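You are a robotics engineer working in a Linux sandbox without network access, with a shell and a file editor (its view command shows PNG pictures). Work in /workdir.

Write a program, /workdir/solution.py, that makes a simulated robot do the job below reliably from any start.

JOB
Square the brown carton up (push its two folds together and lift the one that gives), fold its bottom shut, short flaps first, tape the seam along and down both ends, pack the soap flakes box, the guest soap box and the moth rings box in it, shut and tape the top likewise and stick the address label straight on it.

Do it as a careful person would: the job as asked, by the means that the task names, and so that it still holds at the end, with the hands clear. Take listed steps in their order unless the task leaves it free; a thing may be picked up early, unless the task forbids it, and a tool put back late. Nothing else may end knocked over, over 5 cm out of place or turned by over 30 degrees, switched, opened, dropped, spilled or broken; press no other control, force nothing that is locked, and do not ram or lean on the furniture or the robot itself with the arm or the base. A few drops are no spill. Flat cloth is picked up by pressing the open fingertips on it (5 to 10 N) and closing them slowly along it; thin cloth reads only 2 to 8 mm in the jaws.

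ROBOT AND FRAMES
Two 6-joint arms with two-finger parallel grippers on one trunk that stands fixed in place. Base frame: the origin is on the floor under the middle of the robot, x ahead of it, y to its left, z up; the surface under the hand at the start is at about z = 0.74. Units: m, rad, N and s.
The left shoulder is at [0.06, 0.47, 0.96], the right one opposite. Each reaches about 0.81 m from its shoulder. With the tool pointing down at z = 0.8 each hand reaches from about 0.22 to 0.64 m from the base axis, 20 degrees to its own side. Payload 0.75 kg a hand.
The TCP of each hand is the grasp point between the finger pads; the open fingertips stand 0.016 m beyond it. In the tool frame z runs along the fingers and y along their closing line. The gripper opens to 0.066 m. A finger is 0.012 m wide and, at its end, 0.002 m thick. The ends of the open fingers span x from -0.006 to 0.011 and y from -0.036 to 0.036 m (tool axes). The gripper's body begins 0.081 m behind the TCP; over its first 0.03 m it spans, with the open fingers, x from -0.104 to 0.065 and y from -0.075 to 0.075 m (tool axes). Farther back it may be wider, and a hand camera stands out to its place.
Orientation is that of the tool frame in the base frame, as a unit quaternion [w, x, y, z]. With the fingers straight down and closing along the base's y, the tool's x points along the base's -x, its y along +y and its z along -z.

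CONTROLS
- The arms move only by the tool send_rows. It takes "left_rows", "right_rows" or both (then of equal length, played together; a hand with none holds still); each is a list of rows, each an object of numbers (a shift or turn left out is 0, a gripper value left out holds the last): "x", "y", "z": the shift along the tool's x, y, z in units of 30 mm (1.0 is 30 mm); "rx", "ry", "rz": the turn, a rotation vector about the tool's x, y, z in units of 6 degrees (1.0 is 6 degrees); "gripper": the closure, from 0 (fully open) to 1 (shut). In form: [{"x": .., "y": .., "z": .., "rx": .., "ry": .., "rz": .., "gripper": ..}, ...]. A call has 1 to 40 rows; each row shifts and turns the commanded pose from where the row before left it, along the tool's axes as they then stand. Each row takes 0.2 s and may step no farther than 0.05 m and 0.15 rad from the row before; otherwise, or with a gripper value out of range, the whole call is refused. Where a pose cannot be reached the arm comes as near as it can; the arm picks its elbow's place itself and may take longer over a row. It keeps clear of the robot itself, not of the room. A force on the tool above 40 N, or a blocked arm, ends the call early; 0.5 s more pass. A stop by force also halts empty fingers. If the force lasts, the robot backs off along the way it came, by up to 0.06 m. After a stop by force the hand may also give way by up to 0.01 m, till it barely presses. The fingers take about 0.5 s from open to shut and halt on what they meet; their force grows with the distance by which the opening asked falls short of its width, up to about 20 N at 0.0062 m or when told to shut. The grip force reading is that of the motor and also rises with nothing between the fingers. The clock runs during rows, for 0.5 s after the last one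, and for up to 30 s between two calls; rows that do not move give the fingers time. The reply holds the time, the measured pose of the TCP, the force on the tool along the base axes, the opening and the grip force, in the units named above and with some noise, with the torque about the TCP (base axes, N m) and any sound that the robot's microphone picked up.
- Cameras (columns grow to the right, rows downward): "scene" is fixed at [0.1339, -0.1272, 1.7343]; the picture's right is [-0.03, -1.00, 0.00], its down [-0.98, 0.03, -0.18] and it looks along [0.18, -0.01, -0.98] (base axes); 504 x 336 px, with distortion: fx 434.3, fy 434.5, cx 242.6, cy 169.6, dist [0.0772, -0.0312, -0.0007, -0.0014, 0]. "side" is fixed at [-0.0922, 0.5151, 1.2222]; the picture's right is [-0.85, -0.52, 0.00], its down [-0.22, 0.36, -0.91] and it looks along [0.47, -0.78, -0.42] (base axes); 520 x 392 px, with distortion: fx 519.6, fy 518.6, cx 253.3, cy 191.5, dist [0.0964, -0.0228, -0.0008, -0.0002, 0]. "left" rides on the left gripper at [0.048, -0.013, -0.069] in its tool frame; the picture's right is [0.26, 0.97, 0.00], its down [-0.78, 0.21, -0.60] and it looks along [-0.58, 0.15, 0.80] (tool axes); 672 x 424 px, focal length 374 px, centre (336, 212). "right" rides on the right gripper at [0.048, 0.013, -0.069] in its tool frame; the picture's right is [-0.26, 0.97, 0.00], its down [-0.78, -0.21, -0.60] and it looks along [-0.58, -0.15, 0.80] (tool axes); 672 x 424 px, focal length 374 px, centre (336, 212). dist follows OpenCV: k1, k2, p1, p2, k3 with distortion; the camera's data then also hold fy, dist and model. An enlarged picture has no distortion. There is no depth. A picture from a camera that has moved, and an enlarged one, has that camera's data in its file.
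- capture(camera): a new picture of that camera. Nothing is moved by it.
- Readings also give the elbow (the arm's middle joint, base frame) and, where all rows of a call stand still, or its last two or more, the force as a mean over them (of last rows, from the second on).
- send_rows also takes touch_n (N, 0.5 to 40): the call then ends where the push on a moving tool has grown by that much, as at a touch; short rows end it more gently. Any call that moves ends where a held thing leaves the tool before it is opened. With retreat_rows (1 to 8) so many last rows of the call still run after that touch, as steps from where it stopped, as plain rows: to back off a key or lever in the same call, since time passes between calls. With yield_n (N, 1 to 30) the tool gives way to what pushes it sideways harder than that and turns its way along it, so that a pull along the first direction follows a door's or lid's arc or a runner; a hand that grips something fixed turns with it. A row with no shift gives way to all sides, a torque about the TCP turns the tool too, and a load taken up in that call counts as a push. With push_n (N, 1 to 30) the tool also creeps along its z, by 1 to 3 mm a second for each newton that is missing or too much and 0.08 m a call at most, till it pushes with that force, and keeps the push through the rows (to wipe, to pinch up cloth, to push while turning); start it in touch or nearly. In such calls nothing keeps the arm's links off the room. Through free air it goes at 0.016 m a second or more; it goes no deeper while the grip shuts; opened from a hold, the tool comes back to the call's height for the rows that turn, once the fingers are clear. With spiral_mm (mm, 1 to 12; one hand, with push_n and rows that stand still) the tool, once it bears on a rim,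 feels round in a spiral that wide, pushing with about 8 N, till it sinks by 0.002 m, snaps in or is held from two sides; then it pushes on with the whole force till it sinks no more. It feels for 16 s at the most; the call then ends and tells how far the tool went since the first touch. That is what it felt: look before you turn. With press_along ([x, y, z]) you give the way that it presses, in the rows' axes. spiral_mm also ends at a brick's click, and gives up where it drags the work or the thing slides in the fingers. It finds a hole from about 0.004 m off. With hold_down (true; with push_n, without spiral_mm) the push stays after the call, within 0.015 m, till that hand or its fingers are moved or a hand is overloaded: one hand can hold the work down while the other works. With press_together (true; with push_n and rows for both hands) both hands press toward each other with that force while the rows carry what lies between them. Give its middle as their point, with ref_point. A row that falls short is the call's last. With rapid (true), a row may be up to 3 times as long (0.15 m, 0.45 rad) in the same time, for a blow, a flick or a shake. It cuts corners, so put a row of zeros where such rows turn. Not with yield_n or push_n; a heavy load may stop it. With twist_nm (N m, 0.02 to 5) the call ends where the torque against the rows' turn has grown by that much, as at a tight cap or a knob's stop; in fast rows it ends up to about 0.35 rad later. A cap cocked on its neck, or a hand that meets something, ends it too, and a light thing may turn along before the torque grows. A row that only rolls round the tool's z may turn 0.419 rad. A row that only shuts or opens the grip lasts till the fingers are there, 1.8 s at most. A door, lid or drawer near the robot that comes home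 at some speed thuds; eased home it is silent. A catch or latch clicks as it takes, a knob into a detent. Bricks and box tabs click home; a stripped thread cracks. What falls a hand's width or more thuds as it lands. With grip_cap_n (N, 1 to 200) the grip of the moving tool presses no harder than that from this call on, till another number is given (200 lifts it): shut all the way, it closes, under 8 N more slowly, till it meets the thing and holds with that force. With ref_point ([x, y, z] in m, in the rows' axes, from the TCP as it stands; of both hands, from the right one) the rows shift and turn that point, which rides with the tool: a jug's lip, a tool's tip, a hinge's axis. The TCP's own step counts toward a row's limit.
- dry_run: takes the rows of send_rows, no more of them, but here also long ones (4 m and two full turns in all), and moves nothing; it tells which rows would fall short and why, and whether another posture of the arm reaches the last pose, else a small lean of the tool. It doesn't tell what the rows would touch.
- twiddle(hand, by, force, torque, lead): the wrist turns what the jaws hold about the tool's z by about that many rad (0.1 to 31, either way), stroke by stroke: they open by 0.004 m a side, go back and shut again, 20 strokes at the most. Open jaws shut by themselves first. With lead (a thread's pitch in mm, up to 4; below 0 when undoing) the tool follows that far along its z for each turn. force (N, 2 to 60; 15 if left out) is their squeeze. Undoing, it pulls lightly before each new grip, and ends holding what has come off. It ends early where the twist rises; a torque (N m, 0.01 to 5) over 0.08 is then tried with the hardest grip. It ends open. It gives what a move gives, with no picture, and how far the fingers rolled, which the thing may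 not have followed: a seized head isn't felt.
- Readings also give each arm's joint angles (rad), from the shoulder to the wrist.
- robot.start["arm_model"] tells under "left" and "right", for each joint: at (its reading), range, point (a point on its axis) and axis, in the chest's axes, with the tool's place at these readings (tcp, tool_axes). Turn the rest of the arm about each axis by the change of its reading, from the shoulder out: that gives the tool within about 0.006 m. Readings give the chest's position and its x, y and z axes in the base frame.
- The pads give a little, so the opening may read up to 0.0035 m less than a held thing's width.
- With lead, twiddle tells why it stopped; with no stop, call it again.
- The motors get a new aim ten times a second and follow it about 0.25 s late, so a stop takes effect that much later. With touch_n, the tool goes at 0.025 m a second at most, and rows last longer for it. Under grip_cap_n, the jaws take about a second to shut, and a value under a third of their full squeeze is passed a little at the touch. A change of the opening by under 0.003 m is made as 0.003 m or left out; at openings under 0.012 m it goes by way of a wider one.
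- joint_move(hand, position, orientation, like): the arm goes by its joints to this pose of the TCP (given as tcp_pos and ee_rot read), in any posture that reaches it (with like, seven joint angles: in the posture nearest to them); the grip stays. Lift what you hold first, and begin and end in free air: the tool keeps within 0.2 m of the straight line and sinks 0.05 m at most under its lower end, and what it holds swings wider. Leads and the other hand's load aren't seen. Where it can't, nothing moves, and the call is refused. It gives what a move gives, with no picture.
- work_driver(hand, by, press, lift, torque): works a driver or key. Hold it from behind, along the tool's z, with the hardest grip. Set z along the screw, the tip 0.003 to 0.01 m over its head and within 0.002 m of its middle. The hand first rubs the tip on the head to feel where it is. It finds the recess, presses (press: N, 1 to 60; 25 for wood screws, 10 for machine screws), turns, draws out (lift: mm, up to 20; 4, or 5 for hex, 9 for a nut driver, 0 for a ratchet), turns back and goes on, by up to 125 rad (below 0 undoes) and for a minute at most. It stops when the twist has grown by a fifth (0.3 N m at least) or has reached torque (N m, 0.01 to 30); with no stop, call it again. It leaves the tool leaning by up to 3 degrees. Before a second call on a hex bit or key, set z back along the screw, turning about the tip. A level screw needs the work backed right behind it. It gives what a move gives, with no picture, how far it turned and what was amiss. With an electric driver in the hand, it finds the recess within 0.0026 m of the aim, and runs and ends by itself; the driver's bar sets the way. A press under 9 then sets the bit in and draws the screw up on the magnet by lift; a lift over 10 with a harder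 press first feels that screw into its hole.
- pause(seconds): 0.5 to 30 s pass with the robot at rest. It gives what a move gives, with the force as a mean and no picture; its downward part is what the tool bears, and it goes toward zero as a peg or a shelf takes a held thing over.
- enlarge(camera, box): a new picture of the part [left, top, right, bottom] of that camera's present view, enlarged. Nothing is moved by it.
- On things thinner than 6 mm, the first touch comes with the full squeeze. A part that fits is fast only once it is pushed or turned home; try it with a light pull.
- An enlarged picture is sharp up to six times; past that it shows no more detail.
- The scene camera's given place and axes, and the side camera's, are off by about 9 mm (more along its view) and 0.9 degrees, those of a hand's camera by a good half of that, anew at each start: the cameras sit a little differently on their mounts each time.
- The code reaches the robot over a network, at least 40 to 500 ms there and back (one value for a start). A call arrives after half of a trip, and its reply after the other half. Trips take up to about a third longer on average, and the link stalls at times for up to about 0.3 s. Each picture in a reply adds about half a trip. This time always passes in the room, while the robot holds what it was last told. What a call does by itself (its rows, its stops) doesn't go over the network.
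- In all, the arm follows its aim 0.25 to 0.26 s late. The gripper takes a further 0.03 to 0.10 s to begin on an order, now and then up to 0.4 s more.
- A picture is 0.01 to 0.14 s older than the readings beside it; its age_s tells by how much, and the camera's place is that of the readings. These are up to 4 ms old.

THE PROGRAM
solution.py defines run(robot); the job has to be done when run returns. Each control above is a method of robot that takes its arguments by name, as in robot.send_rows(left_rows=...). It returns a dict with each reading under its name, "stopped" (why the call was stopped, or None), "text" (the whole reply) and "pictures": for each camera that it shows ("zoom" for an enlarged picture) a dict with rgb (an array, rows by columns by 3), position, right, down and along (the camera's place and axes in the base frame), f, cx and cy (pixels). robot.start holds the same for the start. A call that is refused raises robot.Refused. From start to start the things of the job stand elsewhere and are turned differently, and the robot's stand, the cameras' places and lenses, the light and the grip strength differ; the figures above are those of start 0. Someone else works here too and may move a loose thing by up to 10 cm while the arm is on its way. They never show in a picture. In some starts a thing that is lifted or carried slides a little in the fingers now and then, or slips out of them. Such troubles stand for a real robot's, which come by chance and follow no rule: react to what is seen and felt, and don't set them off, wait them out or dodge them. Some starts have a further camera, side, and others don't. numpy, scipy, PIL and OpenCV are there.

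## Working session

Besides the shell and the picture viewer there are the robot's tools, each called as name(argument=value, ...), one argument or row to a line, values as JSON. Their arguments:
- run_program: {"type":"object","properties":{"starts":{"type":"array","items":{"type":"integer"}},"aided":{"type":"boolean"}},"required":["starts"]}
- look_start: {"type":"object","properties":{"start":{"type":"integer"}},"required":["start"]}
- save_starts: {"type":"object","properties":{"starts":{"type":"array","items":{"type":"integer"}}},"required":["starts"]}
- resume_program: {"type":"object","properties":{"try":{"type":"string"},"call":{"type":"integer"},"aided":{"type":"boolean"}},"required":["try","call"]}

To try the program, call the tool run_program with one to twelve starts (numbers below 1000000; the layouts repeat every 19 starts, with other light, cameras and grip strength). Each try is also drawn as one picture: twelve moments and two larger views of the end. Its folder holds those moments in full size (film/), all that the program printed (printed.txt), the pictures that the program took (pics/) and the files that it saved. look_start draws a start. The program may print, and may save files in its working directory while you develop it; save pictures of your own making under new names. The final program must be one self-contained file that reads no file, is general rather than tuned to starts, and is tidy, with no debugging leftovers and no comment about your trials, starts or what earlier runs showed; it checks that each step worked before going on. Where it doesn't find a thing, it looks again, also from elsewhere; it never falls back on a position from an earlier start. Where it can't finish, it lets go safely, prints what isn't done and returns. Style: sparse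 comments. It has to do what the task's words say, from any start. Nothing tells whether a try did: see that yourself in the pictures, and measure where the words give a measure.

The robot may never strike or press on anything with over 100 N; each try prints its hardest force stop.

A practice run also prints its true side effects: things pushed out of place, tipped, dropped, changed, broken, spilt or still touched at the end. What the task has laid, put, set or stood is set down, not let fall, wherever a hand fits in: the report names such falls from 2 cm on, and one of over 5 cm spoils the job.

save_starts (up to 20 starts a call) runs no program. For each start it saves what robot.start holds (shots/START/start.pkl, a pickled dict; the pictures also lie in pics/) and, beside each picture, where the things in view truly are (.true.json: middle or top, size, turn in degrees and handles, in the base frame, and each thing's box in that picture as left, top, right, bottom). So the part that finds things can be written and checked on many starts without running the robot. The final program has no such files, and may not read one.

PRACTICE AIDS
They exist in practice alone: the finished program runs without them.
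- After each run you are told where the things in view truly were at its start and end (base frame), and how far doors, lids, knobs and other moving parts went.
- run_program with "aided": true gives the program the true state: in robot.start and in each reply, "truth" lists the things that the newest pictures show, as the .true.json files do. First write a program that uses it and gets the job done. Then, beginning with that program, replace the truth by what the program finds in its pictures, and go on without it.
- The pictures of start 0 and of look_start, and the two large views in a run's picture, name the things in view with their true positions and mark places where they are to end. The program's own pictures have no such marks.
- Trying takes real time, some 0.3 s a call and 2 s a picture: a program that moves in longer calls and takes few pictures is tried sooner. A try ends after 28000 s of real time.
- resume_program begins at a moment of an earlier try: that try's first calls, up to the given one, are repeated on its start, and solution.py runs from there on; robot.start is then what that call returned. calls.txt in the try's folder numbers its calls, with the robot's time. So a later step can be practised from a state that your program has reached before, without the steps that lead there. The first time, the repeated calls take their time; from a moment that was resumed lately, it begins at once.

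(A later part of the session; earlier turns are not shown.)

View /workdir/view/b.png

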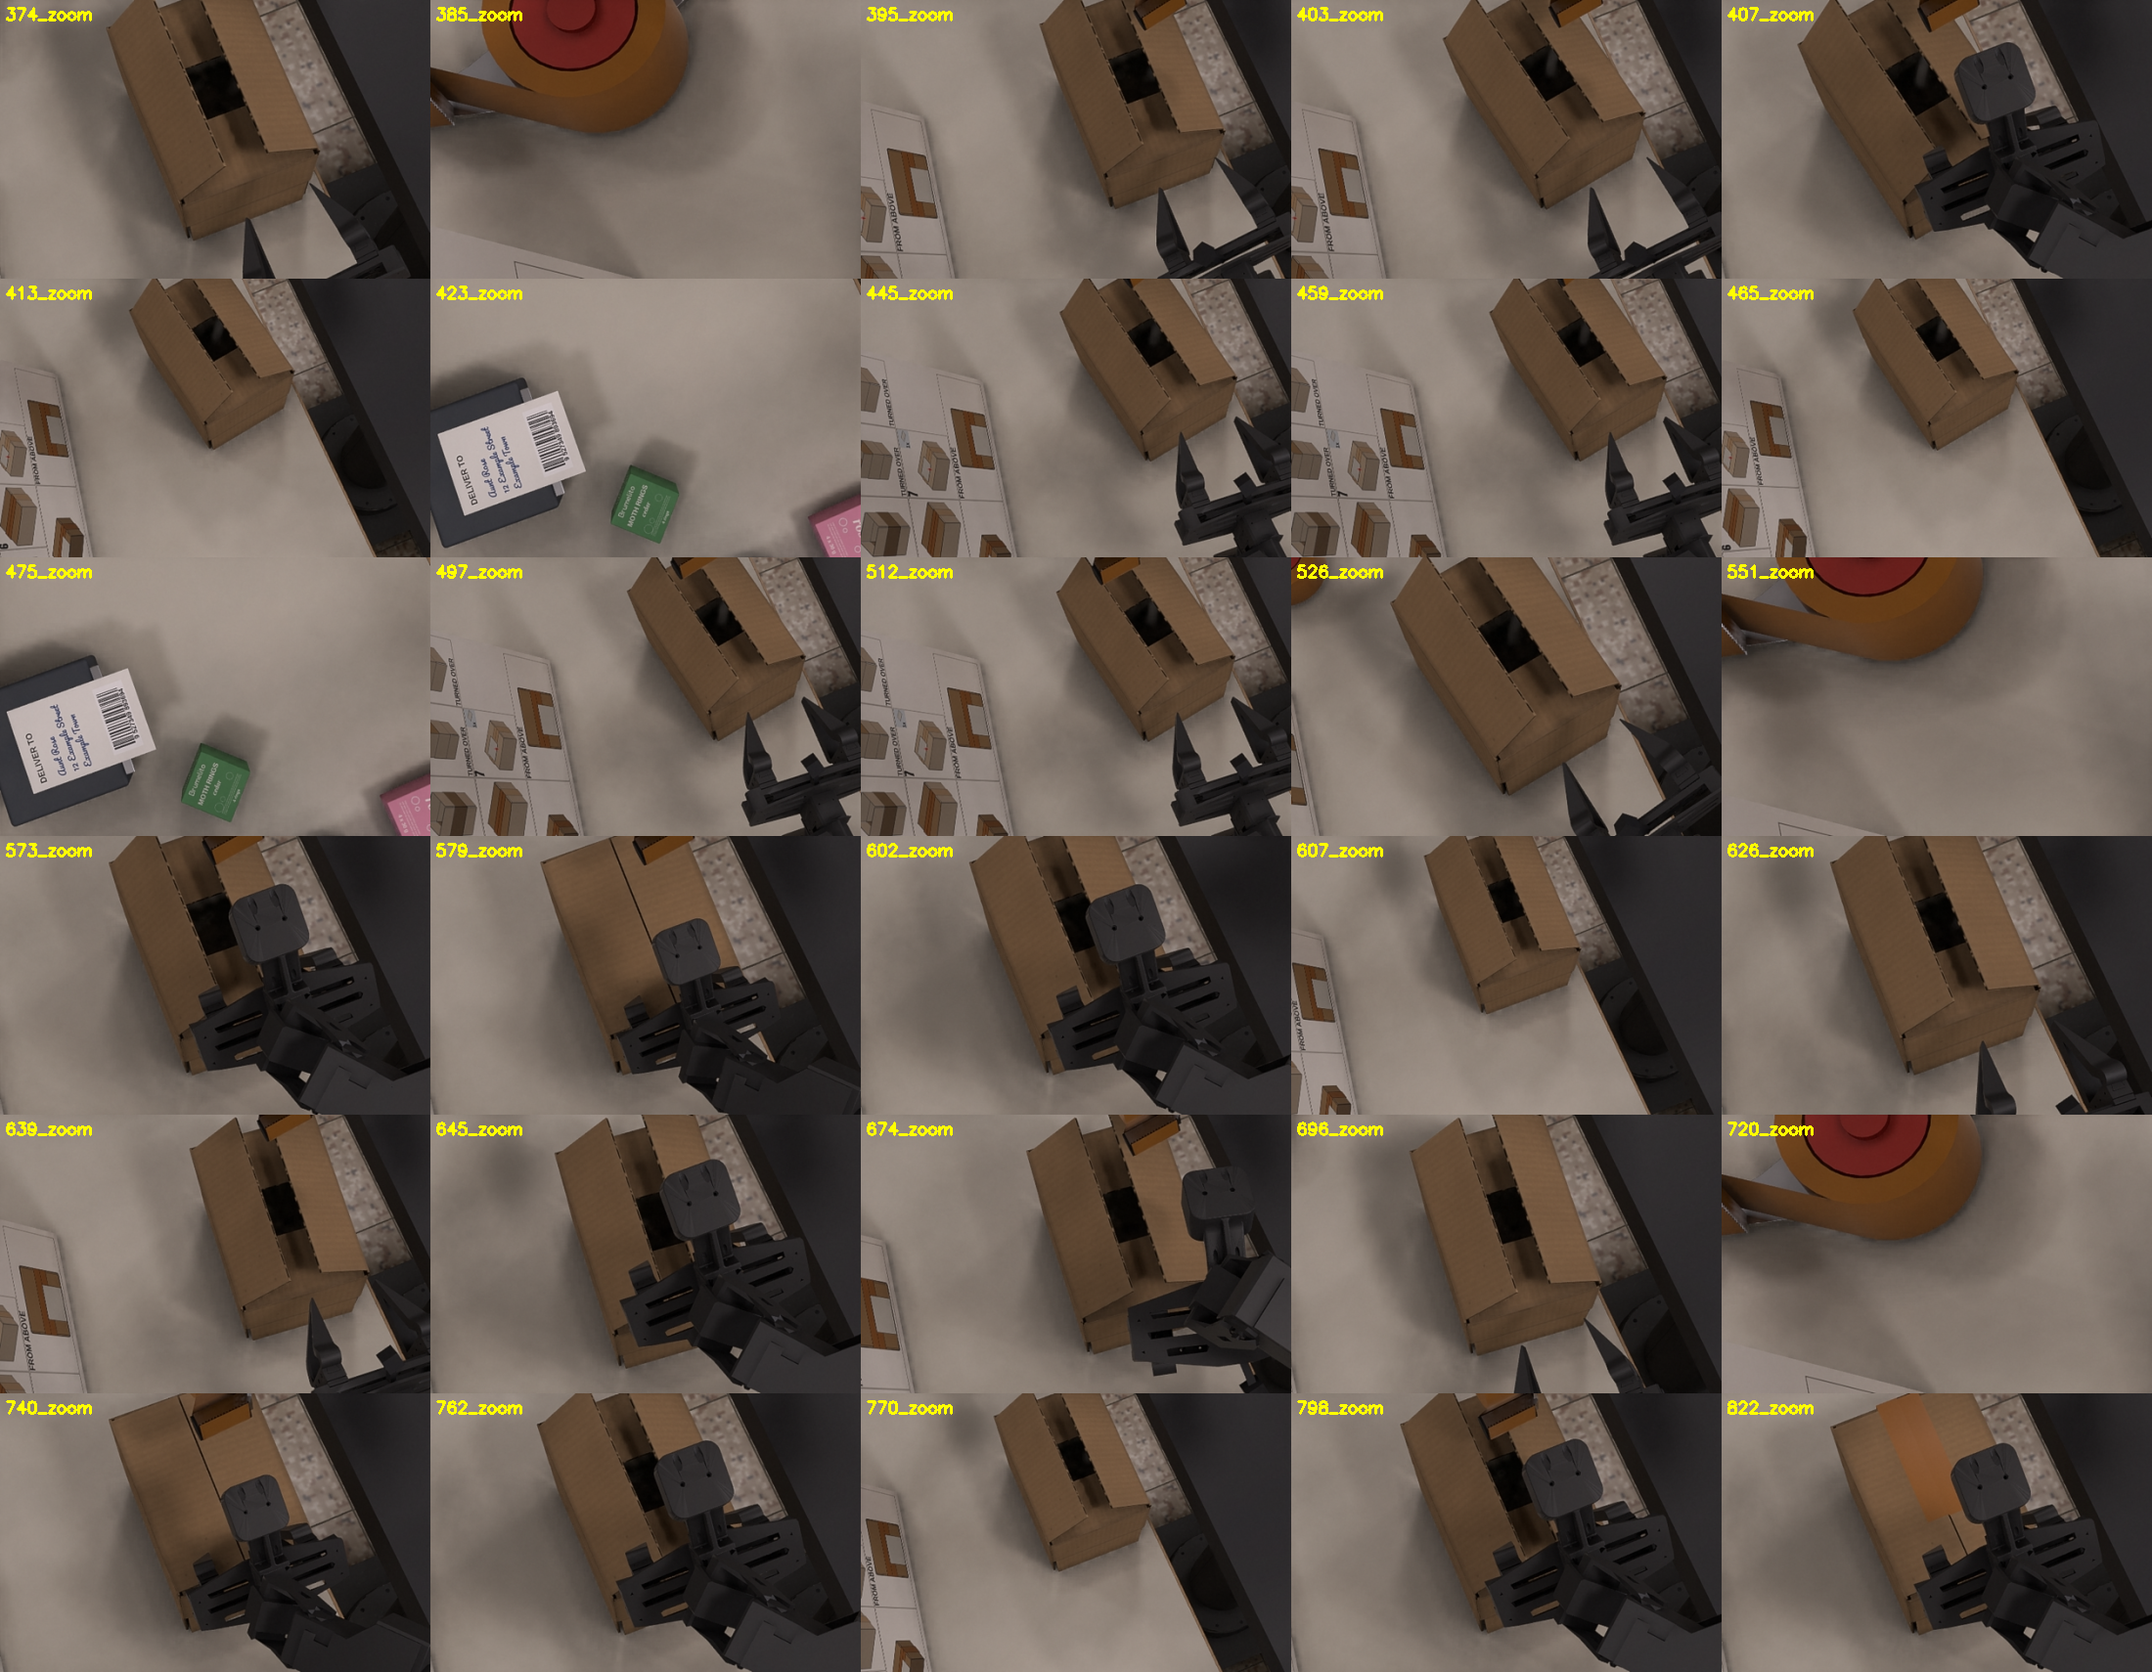

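View /workdir/view/a.png

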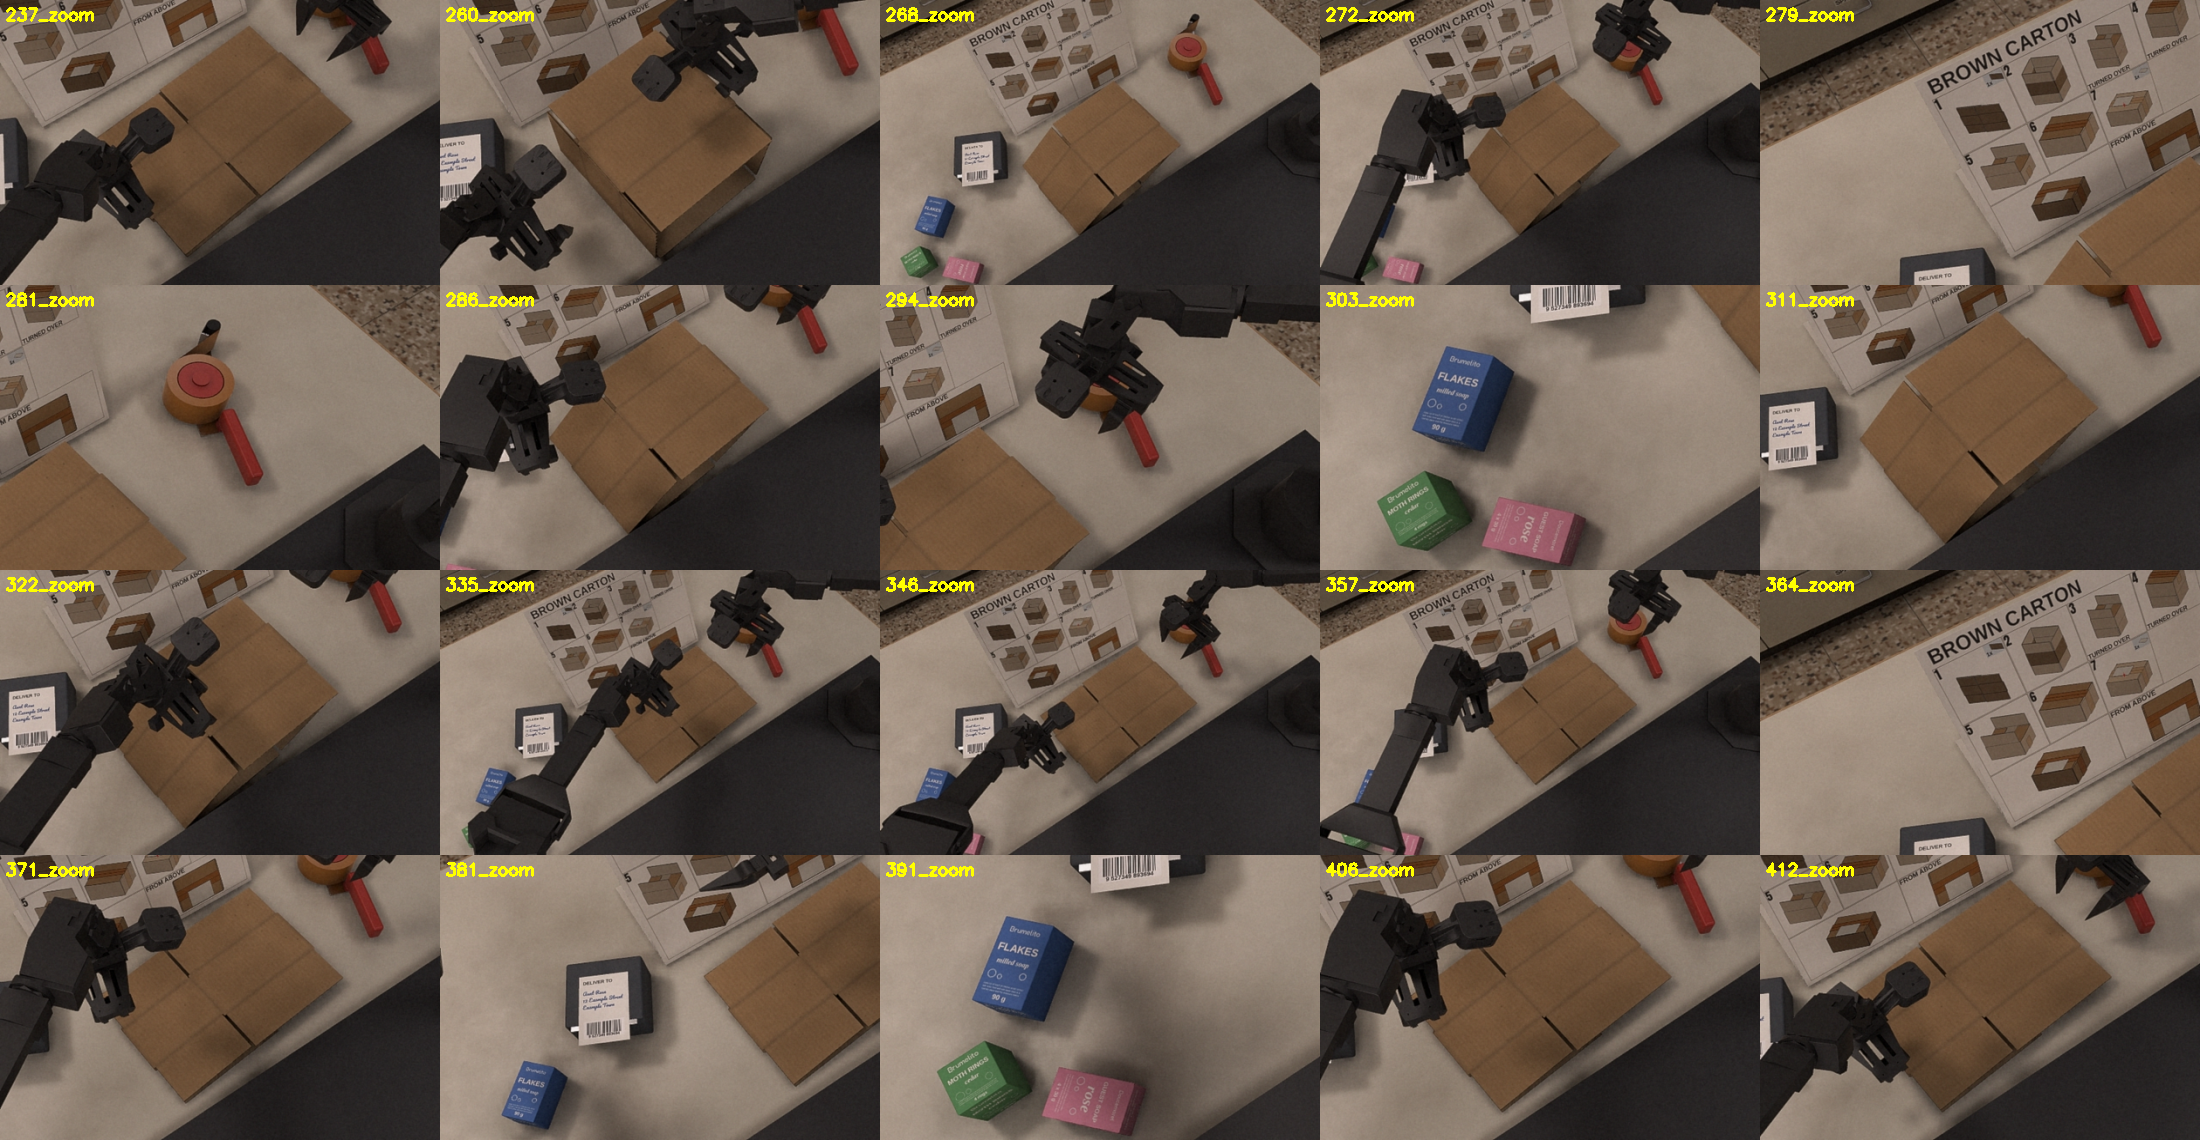

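```bash
cd /workdir && sed -n 1216,1290p solution.py; echo ...; sed -n 1560,1662p solution.py
```

```text
# ---------------------------------------------------------------- strokes: what one hand does in a step

ENOUGH = 0.015


class Stroke:
    """Named phases of poses, made anew from the things as they were last seen, in one of several variants."""

    def __init__(self, make, hand, *things, enough=ENOUGH):
        self.make, self.hand, self.things, self.enough = make, hand, things, enough
        self.variant, self.path, self.slack = make.variants[0], None, None

    def phases(self, variant=None):
        return self.make(self.hand, *self.things, **(variant or self.variant))

    def __getitem__(self, phase):
        return self.phases()[phase]

    def touches(self):
        return [self.things[0].name if name == 'box' else name for name in self.make.touches]

    def kept_apart(self, phases):
        """The room between the hand and the stroke's carton in the phases that must not touch it."""
        cartons = (thing.solids() for thing in self.things if isinstance(thing, Carton))
        hands = [placed(self.tool(), *pose) for name in self.make.apart for pose in phases[name]]
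        return gaps(np.array(hands), joined(cartons)).min() - 0.008 if hands else ENOUGH

    def tool(self):
        loads = [thing.load() for thing in self.things if isinstance(thing, HeldGun)]
        return joined([hand_shape(self.hand, self.make.width), *loads])


def stroke(width=OPEN, touches=('carton',), apart=(), cost=0.02, **choices):
    """Declares a stroke. Of its variants the first are best: each later one loses a share of the room that counts."""
    def declare(make):
        make.width, make.touches, make.apart, make.cost = width, touches, apart, cost
        make.variants = [dict(zip(choices, values)) for values in itertools.product(*choices.values())]
        make.variants.sort(key=lambda variant: sum(choices[key].index(value) for key, value in variant.items()))
        return make
    return declare


def leaning(out, lean):
    """The direction of fingers that point down while the hand leans out."""
    return -Z * cos(lean) - out * sin(lean)


def raised(pose, by):
    return moved(pose, by * Z)


@stroke(touches=(), side=(0, 25, -25, 70, 140), steep=(48, 60), flip=(1, -1))
def watch(hand, thing, side, steep, flip):
    """Aims the hand's camera at a thing from its own side."""
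    line = rot(Z, -SIDE[hand] * side) @ vec(0, -SIDE[hand] * cos(steep), sin(steep))
    return dict(start=[looking(hand, thing.middle() + 0.38 * line, thing.middle(), flip * Z)])


def sliding(start, end):
    """The carton's places on its way over the table, which bends toward the robot, where there is more room."""
    for share in sweep(0, 1, 0.125):
        ahead = share ** 2 if end.x > start.x else 1 - (1 - share) ** 2.5
        yield start.towards(end, share).but(x=start.towards(end, ahead).x)


def pressing(hand, c, x, z, lean, sign):
    return tip_at(c.at(x, 0, z + 0.0045 * sin(lean)), frame(leaning(SIDE[hand] * c.ex, lean), sign * c.ey))


@stroke(lean=(25, 0, 42), sign=(1, -1))
def drag(hand, carton, target, lean, sign):
    """The open fingertips press on the two folded long flaps and take the carton along."""
    way = [pressing(hand, c, 0, -0.001, lean, sign) for c in sliding(carton, target)]
    return dict(start=[raised(way[0], 0.1)], near=[raised(way[0], 0.055)], press=way[:1], go=way, away=[raised(way[-1], 0.1)])

...
    out = unit((SHOULDER[hand] - gun.roll_top()) * [1, 1, 0])
    axes = frame(leaning(out, lean), sign * cross(Z, out))
    way = [tip_at(step.roll_top() + (0.0045 * sin(lean) - depth) * Z, rot(Z, step.yaw - gun.yaw) @ axes)
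           for step in (gun.towards(target, share) for share in sweep(0, 1, 0.125))]
    return dict(start=[raised(way[0], 0.11)], near=[raised(way[0], 0.02)], press=way[:1], go=way, away=[raised(way[-1], 0.11)])


@stroke(0.02, touches=('tape gun',))
def align_gun(hand, gun, held):
    """Tilting lets the gun's weight turn it back in line with the fingers."""
    return dict(start=[hanging(gun)], tilt=[hanging(gun, math.copysign(26, held.swing)), hanging(gun)])


@stroke(touches=('tape gun',), tilt=(20, 30))
def lay_gun(hand, gun, swing, slid, tilt):
    first = 90 - tilt - swing
    touch = gun_arc(gun, first, tilt, slid)
    return dict(start=[hanging(gun)], near=[raised(touch, 0.06), raised(touch, 0.012)], touch=[touch],
                lay=[raised(gun_arc(gun, angle, tilt * angle / first, slid), -0.002) for angle in sweep(first, 0, 5)],
                away=[raised(gun_arc(gun, 0, 0, slid), 0.12)])


WALL_PRESSES = sweep(-0.003, 0.024, 0.003)


def rolling(c, held, x, z, lean, facing, press, give=6.2, skew=0.0, aside=0.0):
    """The roller pressed on a place of the seam's line, on a face from 0 (left wall) by 90 (top) to 180 (right wall)."""
    def axes(angle):
        pull = rot(Z, skew) @ c.ex
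        return np.column_stack([leaning(pull, angle), Z * sin(angle) - pull * cos(angle), cross(Z, pull)])
    roller = c.at(x, aside, z) + (Z * sin(facing) - c.ex * cos(facing)) * (0.0125 - press)
    origin, turn = held.but(give=0).in_hand()
    R = axes(lean - give) @ turn.T
    return roller - axes(lean) @ Gun.ROLLER - R @ origin + 0.006 * Z, R


@stroke(0.02, touches=('tape gun',))
def show_gun(hand, c, held):
    return dict(start=[rolling(c, held, 0, 0.1, 45, 90, 0, 0)])


def holding(c, along, turn, lean, sign):
    axes = c.axes @ rot(Z, turn) @ frame(leaning(-X, lean), sign * Y)
    return lambda up, across=0.0: tip_at(c.at(along, across, up), axes)


@stroke(sign=(1, -1))
def hold_end(hand, c, sign):
    """Holds both long flaps down at the left end."""
    pose = holding(c, -0.08, 0, 42, sign)
    clear = moved(pose(0.11), -0.02 * c.ex)
    return dict(start=[clear], near=[pose(0.065)], press=[pose(-0.012)], away=[pose(0.04), clear])


@stroke(sign=(1, -1))
def hold_edge(hand, c, sign):
    """Holds the carton down by its near flap, clear of the seam."""
    pose = holding(c, -0.035, 80, 47, sign)
    return dict(start=[pose(0.08, -0.1)], near=[pose(0.025, -0.052)], press=[pose(-0.025, -0.052)],
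                away=[pose(0.02, -0.052), pose(0.08, -0.1)])


@stroke(0.02, touches=('carton', 'tape gun'))
def tape_right(hand, c, held, press=0.012):
    """From the middle of the seam to the right end and down that wall."""
    pose = functools.partial(rolling, c, held)
    return dict(start=[pose(0.1, 0.1, 45, 90, 0, 0)], near=[pose(-0.02, 0.045, 45, 90, 0, 0), pose(-0.02, 0.015, 45, 90, 0, 0)],
                press=[pose(-0.02, 0.0015, 45, 90, press)],
                top=[pose(x, 0.0015, np.interp(x, [0.03, 0.108], [45, 60]), 90, press) for x in sweep(-0.02, 0.108, 0.01)],
                edge=[pose(0.122, 0.004, 65, 135, 0, 4), pose(0.118, -0.02, 80, 180, 0, -4.3)],
                land=[pose(0.108, -0.02, 80, 180, push, -4.3) for push in WALL_PRESSES],
                wall=[pose(0.108, -0.052, 80, 180, push, -4.3) for push in WALL_PRESSES[::-1]],
                away=[pose(0.16, -0.02, 60, 180, 0, 0), pose(0.2, 0.05, 35, 180, 0, 0)])


@stroke(0.02, touches=('carton', 'tape gun'), cost=0.17, lean=(6, 9, 11, 13, 16))
def tape_left(hand, c, held, lean):
    """Up the left wall and along the seam, onto the first strip. The more the gun leans, the sooner its frame meets the edge."""
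    pose = functools.partial(rolling, c, held)
    # Pressing on the wall bends the arm toward the robot, so the roller is aimed beyond the seam.
    wall = functools.partial(pose, skew=-5, aside=0.015)
    top = [pose(x, 0.0015, np.interp(x, [-0.098, 0], [21, 30]), 90, 0.012, aside=0.002 - 0.04 * x) for x in sweep(-0.098, 0, 0.01)]
    return dict(start=[pose(0.06, 0.06, 33, 90, 0, 0)],
                near=[pose(-0.135, 0.035, 26, 0, 0, 0), wall(-0.118, -0.04, lean + 1, 0, 0, 0)],
                press=[wall(-0.108, -0.04, lean, 0, 0.018)],
                wall=[wall(-0.108, z, np.interp(z, [-0.04, 0], [lean, lean + 5]), 0, 0.018, aside=0.017 + 0.05 * z)
                      for z in sweep(-0.04, 0, 0.005)],
                edge=[pose(x, z, 21 + (lean - 16) * rest, 90, 0.0125, skew=-5 * rest, aside=0.005 + 0.011 * rest)
                      for x, z, rest in ((-0.104, 0.01, 0.7), (-0.104, 0.018, 0.3), (-0.098, 0.018, 0))],
                land=top[:1], top=top,
                away=[pose(0.1, 0.08, 40, 90, 0, 0)])


LABEL_SIDE = -0.03


@stroke(0.026, touches=('carton', 'label feeder'), apart=('start', 'near', 'around', 'peel'),
        sign=(1, -1), turn=(-25, -45, -5), dip=(12, 22))
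def take_label(hand, label, c, sign, turn, dip):
    """Pinches the end that juts out of the feeder, and lays the label's other end down first."""
    def pose(point, way, pitch, back=0.0):
        ahead = rot(Z, turn) @ way
        return tip_at(point - back * (ahead - 0.2 * Z), rot(cross(Z, way), pitch) @ frame(ahead, sign * Z))
```

```bash
cd /workdir && sed -n 1683,1800p solution.py; cat tools/build.py; cat p/x_dev.py | head -120
```

```text
# ---------------------------------------------------------------- choosing variants and places

Choice = collections.namedtuple('Choice', 'thing slack needs cost')


def rate(room, stroke, floor=-1.0):
    """Gives a stroke its roomiest variant and joint path, and tells its slack; anything below the floor is as bad."""
    hand, tool, best = stroke.hand, stroke.tool(), floor
    stroke.path = None
    for rank, variant in enumerate(stroke.make.variants):
        cap = stroke.enough * (1 - stroke.make.cost * rank)
        if best >= cap:
            break
        phases = stroke.phases(variant)
        poses, cap = [pose for phase in phases.values() for pose in phase], min(cap, stroke.kept_apart(phases))
        for q in postures(hand, fill({hand: poses}, 0.04, 0.3)[hand]):
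            q -= 2 * np.pi * np.round((q.max(0) + q.min(0)) / (4 * np.pi))
            if min(cap, spare_reach(q - room.arms.offset[hand])) > best:
                slack = min(cap, room.slack(hand, thinned(q), tool, stroke.touches())) - 0.0001 * (q[0, 4] < 0)
                if slack > best:
                    best, stroke.variant, stroke.path = slack, variant, q
    stroke.slack = best
    return best


def thinned(q, spacing=0.025):
    way = np.r_[0, np.cumsum(norm(np.diff(q, axis=0) * LEVER))]
    return q[np.r_[np.unique(way // spacing, return_index=True)[1], -1]]


def rate_all(room, needs, floor=-1.0, order=None):
    """The least slack among needs: strokes, solids that the carton sweeps, or plain numbers."""
    least, order = ENOUGH, order or list(range(len(needs)))
    for i in list(order):
        need = needs[i]
        least = min(least, rate(room, need, floor) if isinstance(need, Stroke) else
                    room.spare(need, ('carton',)) if isinstance(need, np.ndarray) else need)
        if least <= floor:
            order.insert(0, order.pop(order.index(i)))
            break
    return least


def best_of(room, options, needs, found=None):
    """The best of (cost, option) pairs by the slack of what each needs, less its cost."""
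    best, orders = found or Choice(None, -1.0, [], 0), {}
    for cost, option in sorted(options, key=lambda pair: pair[0]):
        if ENOUGH - 0.003 - cost <= best.slack - best.cost:
            break
        wanted, floor = needs(option), best.slack - best.cost + cost
        slack = rate_all(room, wanted, floor, orders.setdefault(len(wanted), list(range(len(wanted)))))
        if slack > floor + 1e-9:
            best = Choice(option, slack, wanted, cost)
    if best.thing is None:
        raise Trouble('no place within reach')
    return best


def best_place(room, wish, needs, turning=1):
    """Searches around a wished place, from coarse to fine."""
    def around(centre, xs, ys, turns):
        for dx, dy, turn in itertools.product(xs, ys, np.unique(turning * turns)):
            thing = centre.but(x=centre.x + dx, y=centre.y + dy, yaw=centre.yaw + turn)
            yield 0.04 * norm(thing.at() - wish.at()) + 0.0002 * abs(thing.yaw - wish.yaw), thing
    best = best_of(room, around(wish, sweep(-0.048, 0.072, 0.024), sweep(-0.105, 0.105, 0.035), vec(0, -12, 12)), needs)
    for size in (1, 1, 0.5):
        best = best_of(room, around(best.thing, *(size * vec(0, -step, step) for step in (0.01, 0.016, 6))), needs, best)
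    return best


def on_table(room, carton):
    return corners(carton.solids()[::3])[..., 0].min() - room.near_edge - 0.008


def needs_to_square(room, c):
    square = c.but(wall=90)
    return [on_table(room, c), joined([c.solids(), square.solids(), c.but(wall=45).solids()]),
            Stroke(brace, 'left', square), Stroke(lift_fold, 'right', c), Stroke(stop_fold, 'left', c)]


def needs_to_shut(room, c):
    return [on_table(room, c), c.solids(), *(Stroke(make, 'left', c) for make in (pinch_long, hold_short, hold_long)),
            *(Stroke(make, 'right', c) for make in (span_shorts, push_long))]


def needs_to_pack(room, c):
    boxes = [Box(name=name, size=size, x=0.35, y=0.3, yaw=-90) for name, (size, _) in BOXES.items()]
    return [c.flaps(-58, -58).solids(), *(Stroke(pack_box, 'left', box, c) for box in boxes), *needs_to_shut(room, c.flaps(-26, -23)),
            *(Stroke(make, hand, c) for make in (spread_long, spread_short) for hand in HANDS)]


def needs_to_tape(room, c):
    held = HeldGun(z=0.016)
    return [on_table(room, c), c.solids(), Stroke(tape_right, 'right', c, held), Stroke(tape_left, 'right', c, held),
            Stroke(hold_edge, 'left', c), Stroke(hold_end, 'left', c)]


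def clamping(start, via, end, turn, nearer=0.0):
    return [Stroke(carry, hand, start, via, end, turn, nearer) for hand in HANDS]


def needs_to_carry(start, via, end, turn):
    return [carry_sweep(start, via, end, turn), *clamping(start, via, end, turn)]


def needs_to_shift(room, make, hands, start, end):
    """For one of the ways to move the carton without turning it over."""
    if make is carry:
        return needs_to_carry(start, start, end, 0)
    spare = [room.spare(c.solids(), ('carton', 'platform')) for c in sliding(start, end)]
    return [min(spare[2:]) - min(spare[0] - 0.008, 0.006), *(Stroke(make, hand, start, end) for hand in hands)]


def towing(room, gun, home):
    """A stroke that takes the gun toward its home, as far as there is room."""
    def spare(thing):
        return room.spare(thing.bulk(), (gun.name,))

"""build.py final | dev [LAST] [RUN:STEP ...]"""
import sys,glob,base64,zlib,re
a=sys.argv[1:]; src=''.join(open(f).read() for f in sorted(glob.glob('/workdir/p/[a-l]_*.py')))
if a[0]=='final': src+=open('/workdir/p/m_run.py').read()
else:
    R=[]; last=[x for x in a[1:] if x.isdigit()]; drop=[x[5:] for x in a if x.startswith('drop=')]
    for run,step in (x.split(':') for x in a[1:] if ':' in x and '=' not in x):
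        d=f'/workdir/runs/{run}'; R.append(base64.b64encode(zlib.compress(open(f'{d}/state{step}.pkl','rb').read())).decode())
        print('try',run,'call',re.search(rf'^(\d+) STEP {step} .*',open(d+'/log.txt').read(),re.M).group(0))
    src+=''.join(open(x[6:]).read() for x in a if x.startswith('patch='))
    src+=f'DROP={drop[0] if drop else None}\nRESUME={R!r}\nLAST={last[0] if last else None}\n'+open('/workdir/p/x_dev.py').read()
compile(src,'solution.py','exec'); open('/workdir/solution.py','w').write(src); print(len(src.split('\n')),'lines')
def run(robot):
    import resource, pickle, io, base64, time, traceback, zlib
    G = globals(); out = open('log.txt', 'w'); shots = []; looks = []; trace = []
    class Rec:
        def __init__(s, r): s.r = r; s.n = 0; s.Refused = r.Refused; s.start = r.start; s.truth = {}; s.tag = ''; s.clock = 0; s.drop = np.random.default_rng().uniform(*DROP) if DROP and not ('scene' in r.start.get('pictures', {}) and norm(vec(*r.start['pictures']['scene']['position']) - (0.0469, -0.0194, 2.073)) < 0.004) else None
        def __getattr__(s, k):
            def f(**kw):
                if DROP and s.drop is not None and k == 'send_rows' and 'right_rows' in kw and job.held:
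                    for i, row in enumerate(kw['right_rows']):
                        s.drop -= 0.03 * math.hypot(row['x'], row['y'], row['z'])
                        if s.drop < 0:
                            s.drop = None; s.r.send_rows(right_rows=kw['right_rows'][:i] + [dict(row, gripper=0.4)]); s.r.send_rows(right_rows=[dict(gripper=1.0)])
                            r = dict(s.r.pause(seconds=1.0), stopped='dropped'); s.n += 3
                            g = [t for t in s.r.capture(camera='scene').get('truth', []) if 'gun' in t['name']]; s.n += 1
                            print('DROPPED at', r['right_tcp_pos'], [(t['centre'], t['yaw'], t['tilt']) for t in g]); shots.append((s.n, 'scene', job.eyes.stated('scene'), NOTHING))
                            return r
                try: r = getattr(s.r, k)(**kw)
                except s.Refused as e: say('REFUSED', k, e); raise
                s.n += 1; s.clock = r.get('clock', s.clock)
                for t in r.get('truth') or []: s.truth[t['name']] = dict(t, call=s.n)
                if 'left_width' in r:
                    heard = [l for l in r['text'].split('\n') if l.startswith('heard')]
                    trace.append((s.n, s.tag, k, {a: b for a, b in r.items() if a not in ('truth', 'text', 'pictures')}, heard))
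                    if k != 'pause' or heard or r.get('stopped'):
                        F = lambda h: np.round(r[h + '_wrist_force']).astype(int).tolist()
                        say('  ', s.tag, k[:5], *(f"{h[0].upper()}{F(h)} w{r[h + '_width'] * 1000:.1f}" for h in HANDS if h + '_rows' in kw or kw.get('hand') == h), *heard)
                if r.get('stopped') or 'out of reach' in r['text']: say('STOP', k, r['stopped'], [l for l in r['text'].split('\n') if 'reach' in l])
                return r
            return f
    rec = Rec(robot)
    import builtins
    def say(*a): builtins.print(rec.n, *a, file=out, flush=True)
    class P(pickle.Pickler):
        def persistent_id(s, o):
            if o is rec: return '*'
            if callable(o) and G.get(getattr(o, '__name__', None)) is o and getattr(o, '__module__', None) == __name__: return o.__name__
    class U(pickle.Unpickler):
        def persistent_load(s, k): return rec if k == '*' else G[k]
    def dumps(o): b = io.BytesIO(); P(b).dump(o); return b.getvalue()
    import builtins; G['print'] = lambda *a: (say('NOTE', rec.tag, *a), builtins.print(rec.n, rec.tag, *a))
    locate0, best0 = locate, best_fit
    take0, refine0, search0, look0, do0, ready0, views0 = Eyes.take, refine, search, Worker.look, Worker.do, Worker.ready, Worker.views_of
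    def take(s, name, box=None):
        v = take0(s, name, box); v.shot = len(shots); shots.append((rec.n, name, v.given, v.robot_shape)); return v
    def keep(f, views, cover): rec.fit = f.thing.but(), f.share, [v.shot for v in views], None, cover; return f
    def locate1(thing, views, cover): return keep(locate0(thing, views, cover), views, cover)
    def best1(guesses, views, cover=NOTHING): return keep(best0(guesses, views, cover), views, cover)
    def show(t): return f'{t.x * 1000:.0f},{t.y * 1000:.0f},{t.yaw:.1f}' + (f' w{t.wall:.0f} n{t.near:.0f} r{t.right:.0f} f{t.far:.0f} l{t.left:.0f}' if isinstance(t, Carton) else '')
    def truth(t):
        T = {k: v for k, v in rec.truth.items() if v['call'] > rec.n - 5}; o = T.get({'carton': 'brown carton', 'tape gun': 'red tape gun'}.get(t.name, t.name))
        s = f"{o['centre']} {o['yaw']} t{o['tilt']}" if o else '-'
        if t.name == 'carton':
            end = 'top' if t.legs else 'bottom'; now = lambda k: '%.0f' % T['brown carton ' + k]['now'] if 'brown carton ' + k in T else '?'
            s += ' w' + now('left wall') + '/' + now('right wall') + ' ' + ' '.join(k[0].upper() + now(f'{k} {end} flap') for k in ('front', 'right', 'back', 'left'))
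        return s
    def look(s, thing, *a, **k):
        before = thing.but(); rec.fit = None; first = len(shots)
        try: return look0(s, thing, *a, **k)
        finally:
            if rec.fit: looks.append((rec.n, rec.tag, before, thing.but(), rec.fit, dict(rec.truth), list(range(first, len(shots)))))
            say(f'LOOK#{len(looks) - 1}', thing.name, show(before), '->', show(rec.fit[0]) if rec.fit else '', f'share {rec.fit[1]:.2f}' if rec.fit else '', ''.join(shots[i][1][0] for i in range(first, len(shots))), '| T', truth(thing))
    def do(s, phase, *strokes, **k): rec.tag = strokes[0].make.__name__ + '.' + phase; return do0(s, phase, *strokes, **k)
    shift0, move0 = Job.shift, Arms.move
    def move(s, tracks, *a):
        for st in getattr(rec, 'strokes', ())[:1]:
            for ph, poses in st.phases().items():
                if st.hand in tracks and len(poses) == len(tracks[st.hand]) and np.allclose(poses[-1][0], tracks[st.hand][-1][0]): rec.tag = st.make.__name__ + '.' + ph
        return move0(s, tracks, *a)
    def shift(s, strokes):
        rec.strokes = strokes
        try: return shift0(s, strokes)
        finally: rec.strokes = ()
    rec.strokes = (); Job.shift, Arms.move = shift, move
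    def ready(s, *strokes, **k):
        rec.tag = 'to ' + strokes[0].make.__name__
        try: return ready0(s, *strokes, **k)
        finally: say('READY', *(f'{t.make.__name__} {t.hand} {t.variant} {1000 * (t.slack or 0):.0f}' for t in strokes))
    measure0 = Job.measure_gun; rec.best = 0
    def refine1(*a): f = refine0(*a); rec.best = max(rec.best, f.share); return f
    G['refine'] = refine1
    def measure(s):
        before = s.held.but(); first = len(shots); rec.best = 0
        try: return measure0(s)
        finally:
            h = s.held; g = rec.truth.get('red tape gun'); p, R = s.arms.pose('right'); t = ''
            if g and g.get('handles'):
                a, d = R.T @ (np.array(g['handles'][0]) - p), R.T @ (np.array(g['centre']) - g['handles'][0]); t = (a * 1000).round(), round(math.degrees(math.atan2(-d[0], d[2])), 1)
            if h and len(shots) > first:
                say(f'GUN#{len(looks)} {h.x * 1000:.1f},{h.y * 1000:.1f},{h.z * 1000:.1f} swing {h.swing:.1f} share {rec.best:.2f} | T', t)
                looks.append((rec.n, rec.tag, before, h.but(), None, dict(rec.truth), list(range(first, len(shots)))))
    Eyes.take, Worker.look, Worker.do, Worker.ready, Job.measure_gun, G['locate'], G['best_fit'] = take, look, do, ready, measure, locate1, best1
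    recover0, seek0 = Job.recover, Worker.seek
    def recover(s):
        rec.tag = 'recover'; recover0(s); say('RECOVERED', *(f'{t.name[:4]} {show(t)} T {truth(t)};' for t in s.things.values()))
    def seek(s, t, v):
        try: seek0(s, t, v)
        finally: say('SEEK', t.name, show(t), getattr(t, 'size', ''), '| T', truth(t))
    Job.recover, Worker.seek = recover, seek
    if RESUME and robot.start.get('clock') != 0:
        r = robot.pause(seconds=0.5); far = lambda j: sum(np.abs(np.subtract(j[0].arms.last[h + '_joint angles'], r[h + '_joint angles'])).sum() for h in HANDS)
        job, first, rec.n = min((U(io.BytesIO(zlib.decompress(base64.b64decode(b)))).load() for b in RESUME), key=far); rec.n += 1
    else:
        job, first = Job(rec), 0
    say('LIMITS', *(resource.getrlimit(k) for k in (resource.RLIMIT_AS, resource.RLIMIT_DATA, resource.RLIMIT_CPU)))
    t0 = time.time(); status = 'finished'
    try:
        for i, (what, step, *args) in list(enumerate(job.steps()))[first:first + 1 if LAST == 0 else LAST]:
            open(f'state{i}.pkl', 'wb').write(dumps((job, i, rec.n))); say(f'STEP {i} {what} clock {rec.clock:.0f} real {time.time() - t0:.0f} MB {resource.getrusage(0).ru_maxrss // 1024}')
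            job.attempt(step, *args)
        open(f'state{i + 1}.pkl', 'wb').write(dumps((job, i + 1, rec.n)))
    except Exception as e:
        status = f'{i} {what}: {e!r}'; say('FAILED', rec.tag, traceback.format_exc()[-700:])
        try: job.arms.pause(); [job.eyes.take(n) for n in (*job.eyes.fixed, *HANDS)]
        except Exception: pass
    finally:
        open('data.pkl', 'wb').write(dumps(dict(shots=shots, looks=looks, trace=trace, fix=job.eyes.fix, white=job.eyes.white, truth=rec.truth)))
    builtins.print(status, f'| call {rec.n} real {time.time() - t0:.0f} MB {resource.getrusage(0).ru_maxrss // 1024}')
```

```bash
cd /workdir && python tools/build.py dev 6 && sed -n 104,182p solution.py | head -5 >/dev/null; grep -n "class Room" -A95 solution.py | sed -n 1,100p; grep -n "class HeldGun" -A32 solution.py
```

```text
2840 lines
451:class Room:
452-    """Known obstacles, and collision-free joint paths among them."""
453-
454-    def __init__(self, arms):
455-        self.arms = arms
456-        self.things = {'table': (block((-0.2, -2, 0.5), (2, 2, TABLE)), 0.02), 'platform': (PLATFORM, 0.025),
457-                       'behind': (block((-0.6, -0.3, 0.8), (0.0, 0.3, 2)), 0.02)}
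458-        self.random = np.random.default_rng(0)
459-
460-    def put(self, name, solids, margin=0.025):
461-        self.things[name] = solids, margin
462-
463-    def obstacles(self, without=()):
464-        kept = [thing for name, thing in self.things.items() if name not in without]
465-        return joined(solids for solids, _ in kept), np.concatenate([[m] * len(solids) for solids, m in kept])
466-
467-    def clearance(self, hand, q, tool_shape, obstacles):
468-        """Gaps between an arm's parts, but the upper arm, and obstacles along a joint path."""
469-        shape = arm_shape(hand, q, tool_shape)
470-        own = gaps(shape[:, ARM_PARTS + 1:], np.concatenate([shape[:, :3], np.broadcast_to(self.base(hand), (len(q), 1, 5, 3))], 1))
471-        return gaps(shape[:, 1:], obstacles), own.min((1, 2))
472-
473-    @staticmethod
474-    def base(hand):
475-        return solid(SHOULDER[hand] - 0.04 * Z, (0.075, 0.075, 0.1))
476-
477-    def route(self, hand, goal):
478-        """Corner points of a path from the present aim to a goal, by a two-way random tree."""
479-        arms, start = self.arms, self.arms.aim[hand]
480-        tool, other = arms.tool_shape(hand), arms.shape(OTHER[hand])
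481-        solids, margins = self.obstacles()
482-        solids, margins = joined([solids, other]), np.r_[np.maximum(margins, 0.022), [0.04] * len(other)]
483-        at_ends, own_at_ends = self.clearance(hand, np.array([start, goal]), tool, solids)
484-        low, high = LOW + arms.offset[hand] + 0.06, HIGH + arms.offset[hand] - 0.06
485-
486-        def length(a, b):
487-            return norm((a - b) * LEVER)
488-
489-        def free_share(a, b):
490-            q = np.linspace(a, b, 2 + int(length(a, b) / 0.015))
491-            for first in range(1, len(q), 12):
492-                part = q[first:first + 12]
493-                gap, own = self.clearance(hand, part, tool, solids)
494-                need = margins
495-                for end, there in zip((start, goal), at_ends):
496-                    need = np.minimum(need, there - 0.003 + 0.1 * length(part, end)[:, None, None])
497-                blocked = (gap < need).any((1, 2)) | (own < min(0.01, own_at_ends.min() - 0.003))
498-                if blocked.any():
499-                    return (first + blocked.argmax() - 1) / (len(q) - 1)
500-            return 1
501-
502-        def free(a, b):
503-            return free_share(a, b) == 1
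504-
505-        def grow(tree, target):
506-            nearest = min(tree, key=lambda path: length(path[-1], target))
507-            share = free_share(nearest[-1], target)
508-            if share > 0:
509-                tree.append(nearest + [target if share == 1 else nearest[-1] + (target - nearest[-1]) * share * 0.7])
510-                return tree[-1]
511-
512-        trees, path = ([[start]], [[goal]]), [start, goal] if free(start, goal) else None
513-        for i in range(1500):
514-            if path:
515-                break
516-            tree, spread = trees[i % 2], self.random.uniform(0.03, 0.15 + 0.0003 * i)
517-            centre = start + (goal - start) * self.random.uniform() if i % 4 < 2 else tree[self.random.integers(len(tree))][-1]
518-            sample = centre + self.random.normal(0, spread, 6) / np.maximum(LEVER, 0.3)
519-            one = grow(tree, np.clip(sample, low, high))
520-            two = one and grow(trees[1 - i % 2], one[-1])
521-            if two and length(one[-1], two[-1]) < 1e-9:
522-                path = (one + two[-2::-1])[::1 - 2 * (i % 2)]
523-        if not path:
524-            raise Trouble(f'no free way for the {hand} hand')
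525-        for _ in range(25 if len(path) > 2 else 0):
526-            i, j = np.sort(self.random.integers(len(path) - 1, size=2))
527-            a, b = (path[k] + (path[k + 1] - path[k]) * self.random.uniform() for k in (i, j))
528-            if i < j and free(a, b):
529-                path[i + 1:j + 1] = [a, b]
530-        for i in range(len(path) - 2, 0, -1):
531-            if free(path[i - 1], path[i + 1]):
532-                del path[i]
533-        return path
534-
535-    def travel(self, hand, goal, again=True):
536-        """Moves a hand through free air. The wrist's singularity is crossed by a joint move, which an empty hand tries twice."""
537-        arms = self.arms
538-        arms.bias[hand] = np.zeros(6)
539-        if arms.unsure[hand]:
540-            arms.swing(hand, arms.joints(hand))
541-        corners_, path = self.route(hand, goal), [arms.aim[hand]]
542-        for a, b in zip(corners_, corners_[1:]):
543-            n = max(norm((a - b) * LEVER) / 0.05, np.abs(a - b).max() / 0.13)
544-            path += list(eased(np.linspace(a, b, 2 + int(n)))[1:])
545-        path = np.array(path)
546-        singular = np.abs(path[:, 4] - arms.offset[hand][4]) < 0.15
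952:class HeldGun(Gun):
953-    """The gun hanging from the right hand: x, y, z are in the tool's frame; it swings about y and gives about x."""
954-    z = swing = give = 0.0
955-    tool, doubts = (0 * Z, np.eye(3)), dict(x=0.002, z=0.005, swing=4, give=2)
956-
957-    def in_hand(self):
958-        return vec(self.x, self.y, self.z), rot(Y, -self.swing) @ rot(X, -self.give) @ rot(Y, -90)
959-
960-    def roller(self):
961-        origin, turn = self.in_hand()
962-        return origin + turn @ self.ROLLER
963-
964-    def load(self):
965-        return placed(self.BULK, *self.in_hand())
966-
967-    def solids(self):
968-        return placed(placed(self.shape(), *self.in_hand()), *self.tool)
969-
970-
971-@functools.lru_cache(64)
972-def carton_shape(lying, wall, legs, *flaps):
973-    slant = vec(cos(wall), sin(wall), 0)
974-    first = vec(-LENGTH / 2, BOARD, 0) if lying else -LENGTH / 2 * X - WIDTH / 2 * slant
975-    folds = [first, first + LENGTH * X, first + LENGTH * X + WIDTH * slant, first + WIDTH * slant, first]
976-    upper = HEIGHT / 2 if lying else 0
977-    parts = []
978-    for side, flap, a, b in zip(SIDES, flaps, folds, folds[1:]):
979-        along, long = unit(b - a), side in ('near', 'far')
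980-        out, half = cross(along, Z), norm(b - a) / 2
981-        middle = (a + b) / 2 + out * BOARD / 2 + (upper - HEIGHT / 2) * Z
982-        parts.append(solid(middle, (half + BOARD * long, BOARD / 2, HEIGHT / 2), np.column_stack([along, out, Z])))
983-        for up, angle in ((Z, flap), (-Z, legs)):
984-            way = up * cos(angle) - out * sin(angle)
```

run_program(
  starts=[172],
)

```text
start 172: the program ran to its end; ended at 789 s after 401 calls; force stops 0; side effects: none; picture: runs/133_start172/film.png
truly, at the start (base frame, m): brown carton middle [0.424, -0.168, 0.742], turned -107.0 degrees; soap flakes box middle [0.466, 0.095, 0.77], turned -91.0 degrees; brown carton inside top [0.384, -0.156, 0.818], turned -107.0 degrees; guest soap box middle [0.436, 0.196, 0.76], turned -29.0 degrees; moth rings box middle [0.283, 0.086, 0.771], turned -85.0 degrees; address label middle [0.601, 0.123, 0.815], turned -106.0 degrees; brown carton back top flap middle [0.464, -0.337, 0.751], turned to 0.0 degrees (shut 90.0, open 0.0); brown carton back wall middle [0.381, -0.312, 0.751], turned to 178.0 degrees (shut 90.0, open 0.0); brown carton right top flap middle [0.451, -0.364, 0.744], turned to -0.0 degrees (shut 90.0, open 0.0); brown carton right wall middle [0.372, -0.341, 0.744], turned to 2.0 degrees (shut 90.0, open 0.0); brown carton front top flap middle [0.507, -0.193, 0.742], turned to 0.0 degrees (shut 90.0, open 0.0); brown carton left top flap middle [0.512, -0.163, 0.748], turned to 0.0 degrees (shut 90.0, open 0.0); brown carton back bottom flap middle [0.298, -0.287, 0.751], turned to 0.0 degrees (shut 90.0, open 0.0); brown carton left wall middle [0.433, -0.139, 0.748], turned to 2.0 degrees (shut 90.0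, open 0.0); brown carton right bottom flap middle [0.293, -0.317, 0.744], turned to -0.0 degrees (shut 90.0, open 0.0); carton leaflet middle [0.69, -0.188, 0.873], turned -88.0 degrees
truly, at the end (base frame, m): brown carton middle [0.264, -0.152, 0.864], turned -92.0 degrees; soap flakes box middle [0.364, 0.42, 0.77], turned -90.0 degrees; brown carton inside top [0.341, -0.154, 0.906], turned -92.0 degrees; guest soap box middle [0.293, 0.322, 0.76], turned 1.0 degrees; moth rings box middle [0.485, 0.297, 0.771], turned -91.0 degrees; address label middle [0.601, 0.123, 0.815], turned -106.0 degrees; brown carton right bottom flap middle [0.339, -0.223, 0.908], turned to 90.0 degrees (shut 90.0, open 0.0); brown carton left bottom flap middle [0.343, -0.085, 0.908], turned to 90.0 degrees (shut 90.0, open 0.0); brown carton left wall middle [0.344, -0.047, 0.864], turned to 89.8 degrees (shut 90.0, open 0.0); brown carton right wall middle [0.338, -0.261, 0.864], turned to 89.8 degrees (shut 90.0, open 0.0); brown carton front bottom flap middle [0.302, -0.153, 0.912], turned to 90.3 degrees (shut 90.0, open 0.0); brown carton back bottom flap middle [0.38, -0.155, 0.912], turned to 90.1 degrees (shut 90.0, open 0.0); brown carton back wall middle [0.418, -0.156, 0.864], turned to 90.2 degrees (shut 90.0, open 0.0); brown carton left top flap middle [0.344, -0.047, 0.782], turned to -0.0 degrees (shut 90.0, open 0.0); brown carton right top flap middle [0.338, -0.261, 0.782], turned to 0.0 degrees (shut 90.0, open 0.0); brown carton front top flap middle [0.264, -0.152, 0.778], turned to 0.3 degrees (shut 90.0, open 0.0)
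truly, parts that move: brown carton back top flap turns from 90 (shut) to 0 (open) degrees: 0 at the start, -3.8 to 3.9 on the way, 0.4 at the end; brown carton back wall turns from 90 (shut) to 0 (open) degrees: 178 at the start, 86.5 to 178 on the way, 90.2 at the end; brown carton right top flap turns from 90 (shut) to 0 (open) degrees: -0 at the start, -0 to -0 on the way, 0 at the end; brown carton right wall turns from 90 (shut) to 0 (open) degrees: 2 at the start, 2 to 93.5 on the way, 89.8 at the end; brown carton front top flap turns from 90 (shut) to 0 (open) degrees: 0 at the start, -0.2 to 3.5 on the way, 0.3 at the end; brown carton left top flap turns from 90 (shut) to 0 (open) degrees: 0 at the start, 0 to 0 on the way, -0 at the end; brown carton back bottom flap turns from 90 (shut) to 0 (open) degrees: 0 at the start, -3.2 to 90.3 on the way, 90.1 at the end; brown carton left wall turns from 90 (shut) to 0 (open) degrees: 2 at the start, 2 to 93.5 on the way, 89.8 at the end
finished | call 401 real 839 MB 399
```

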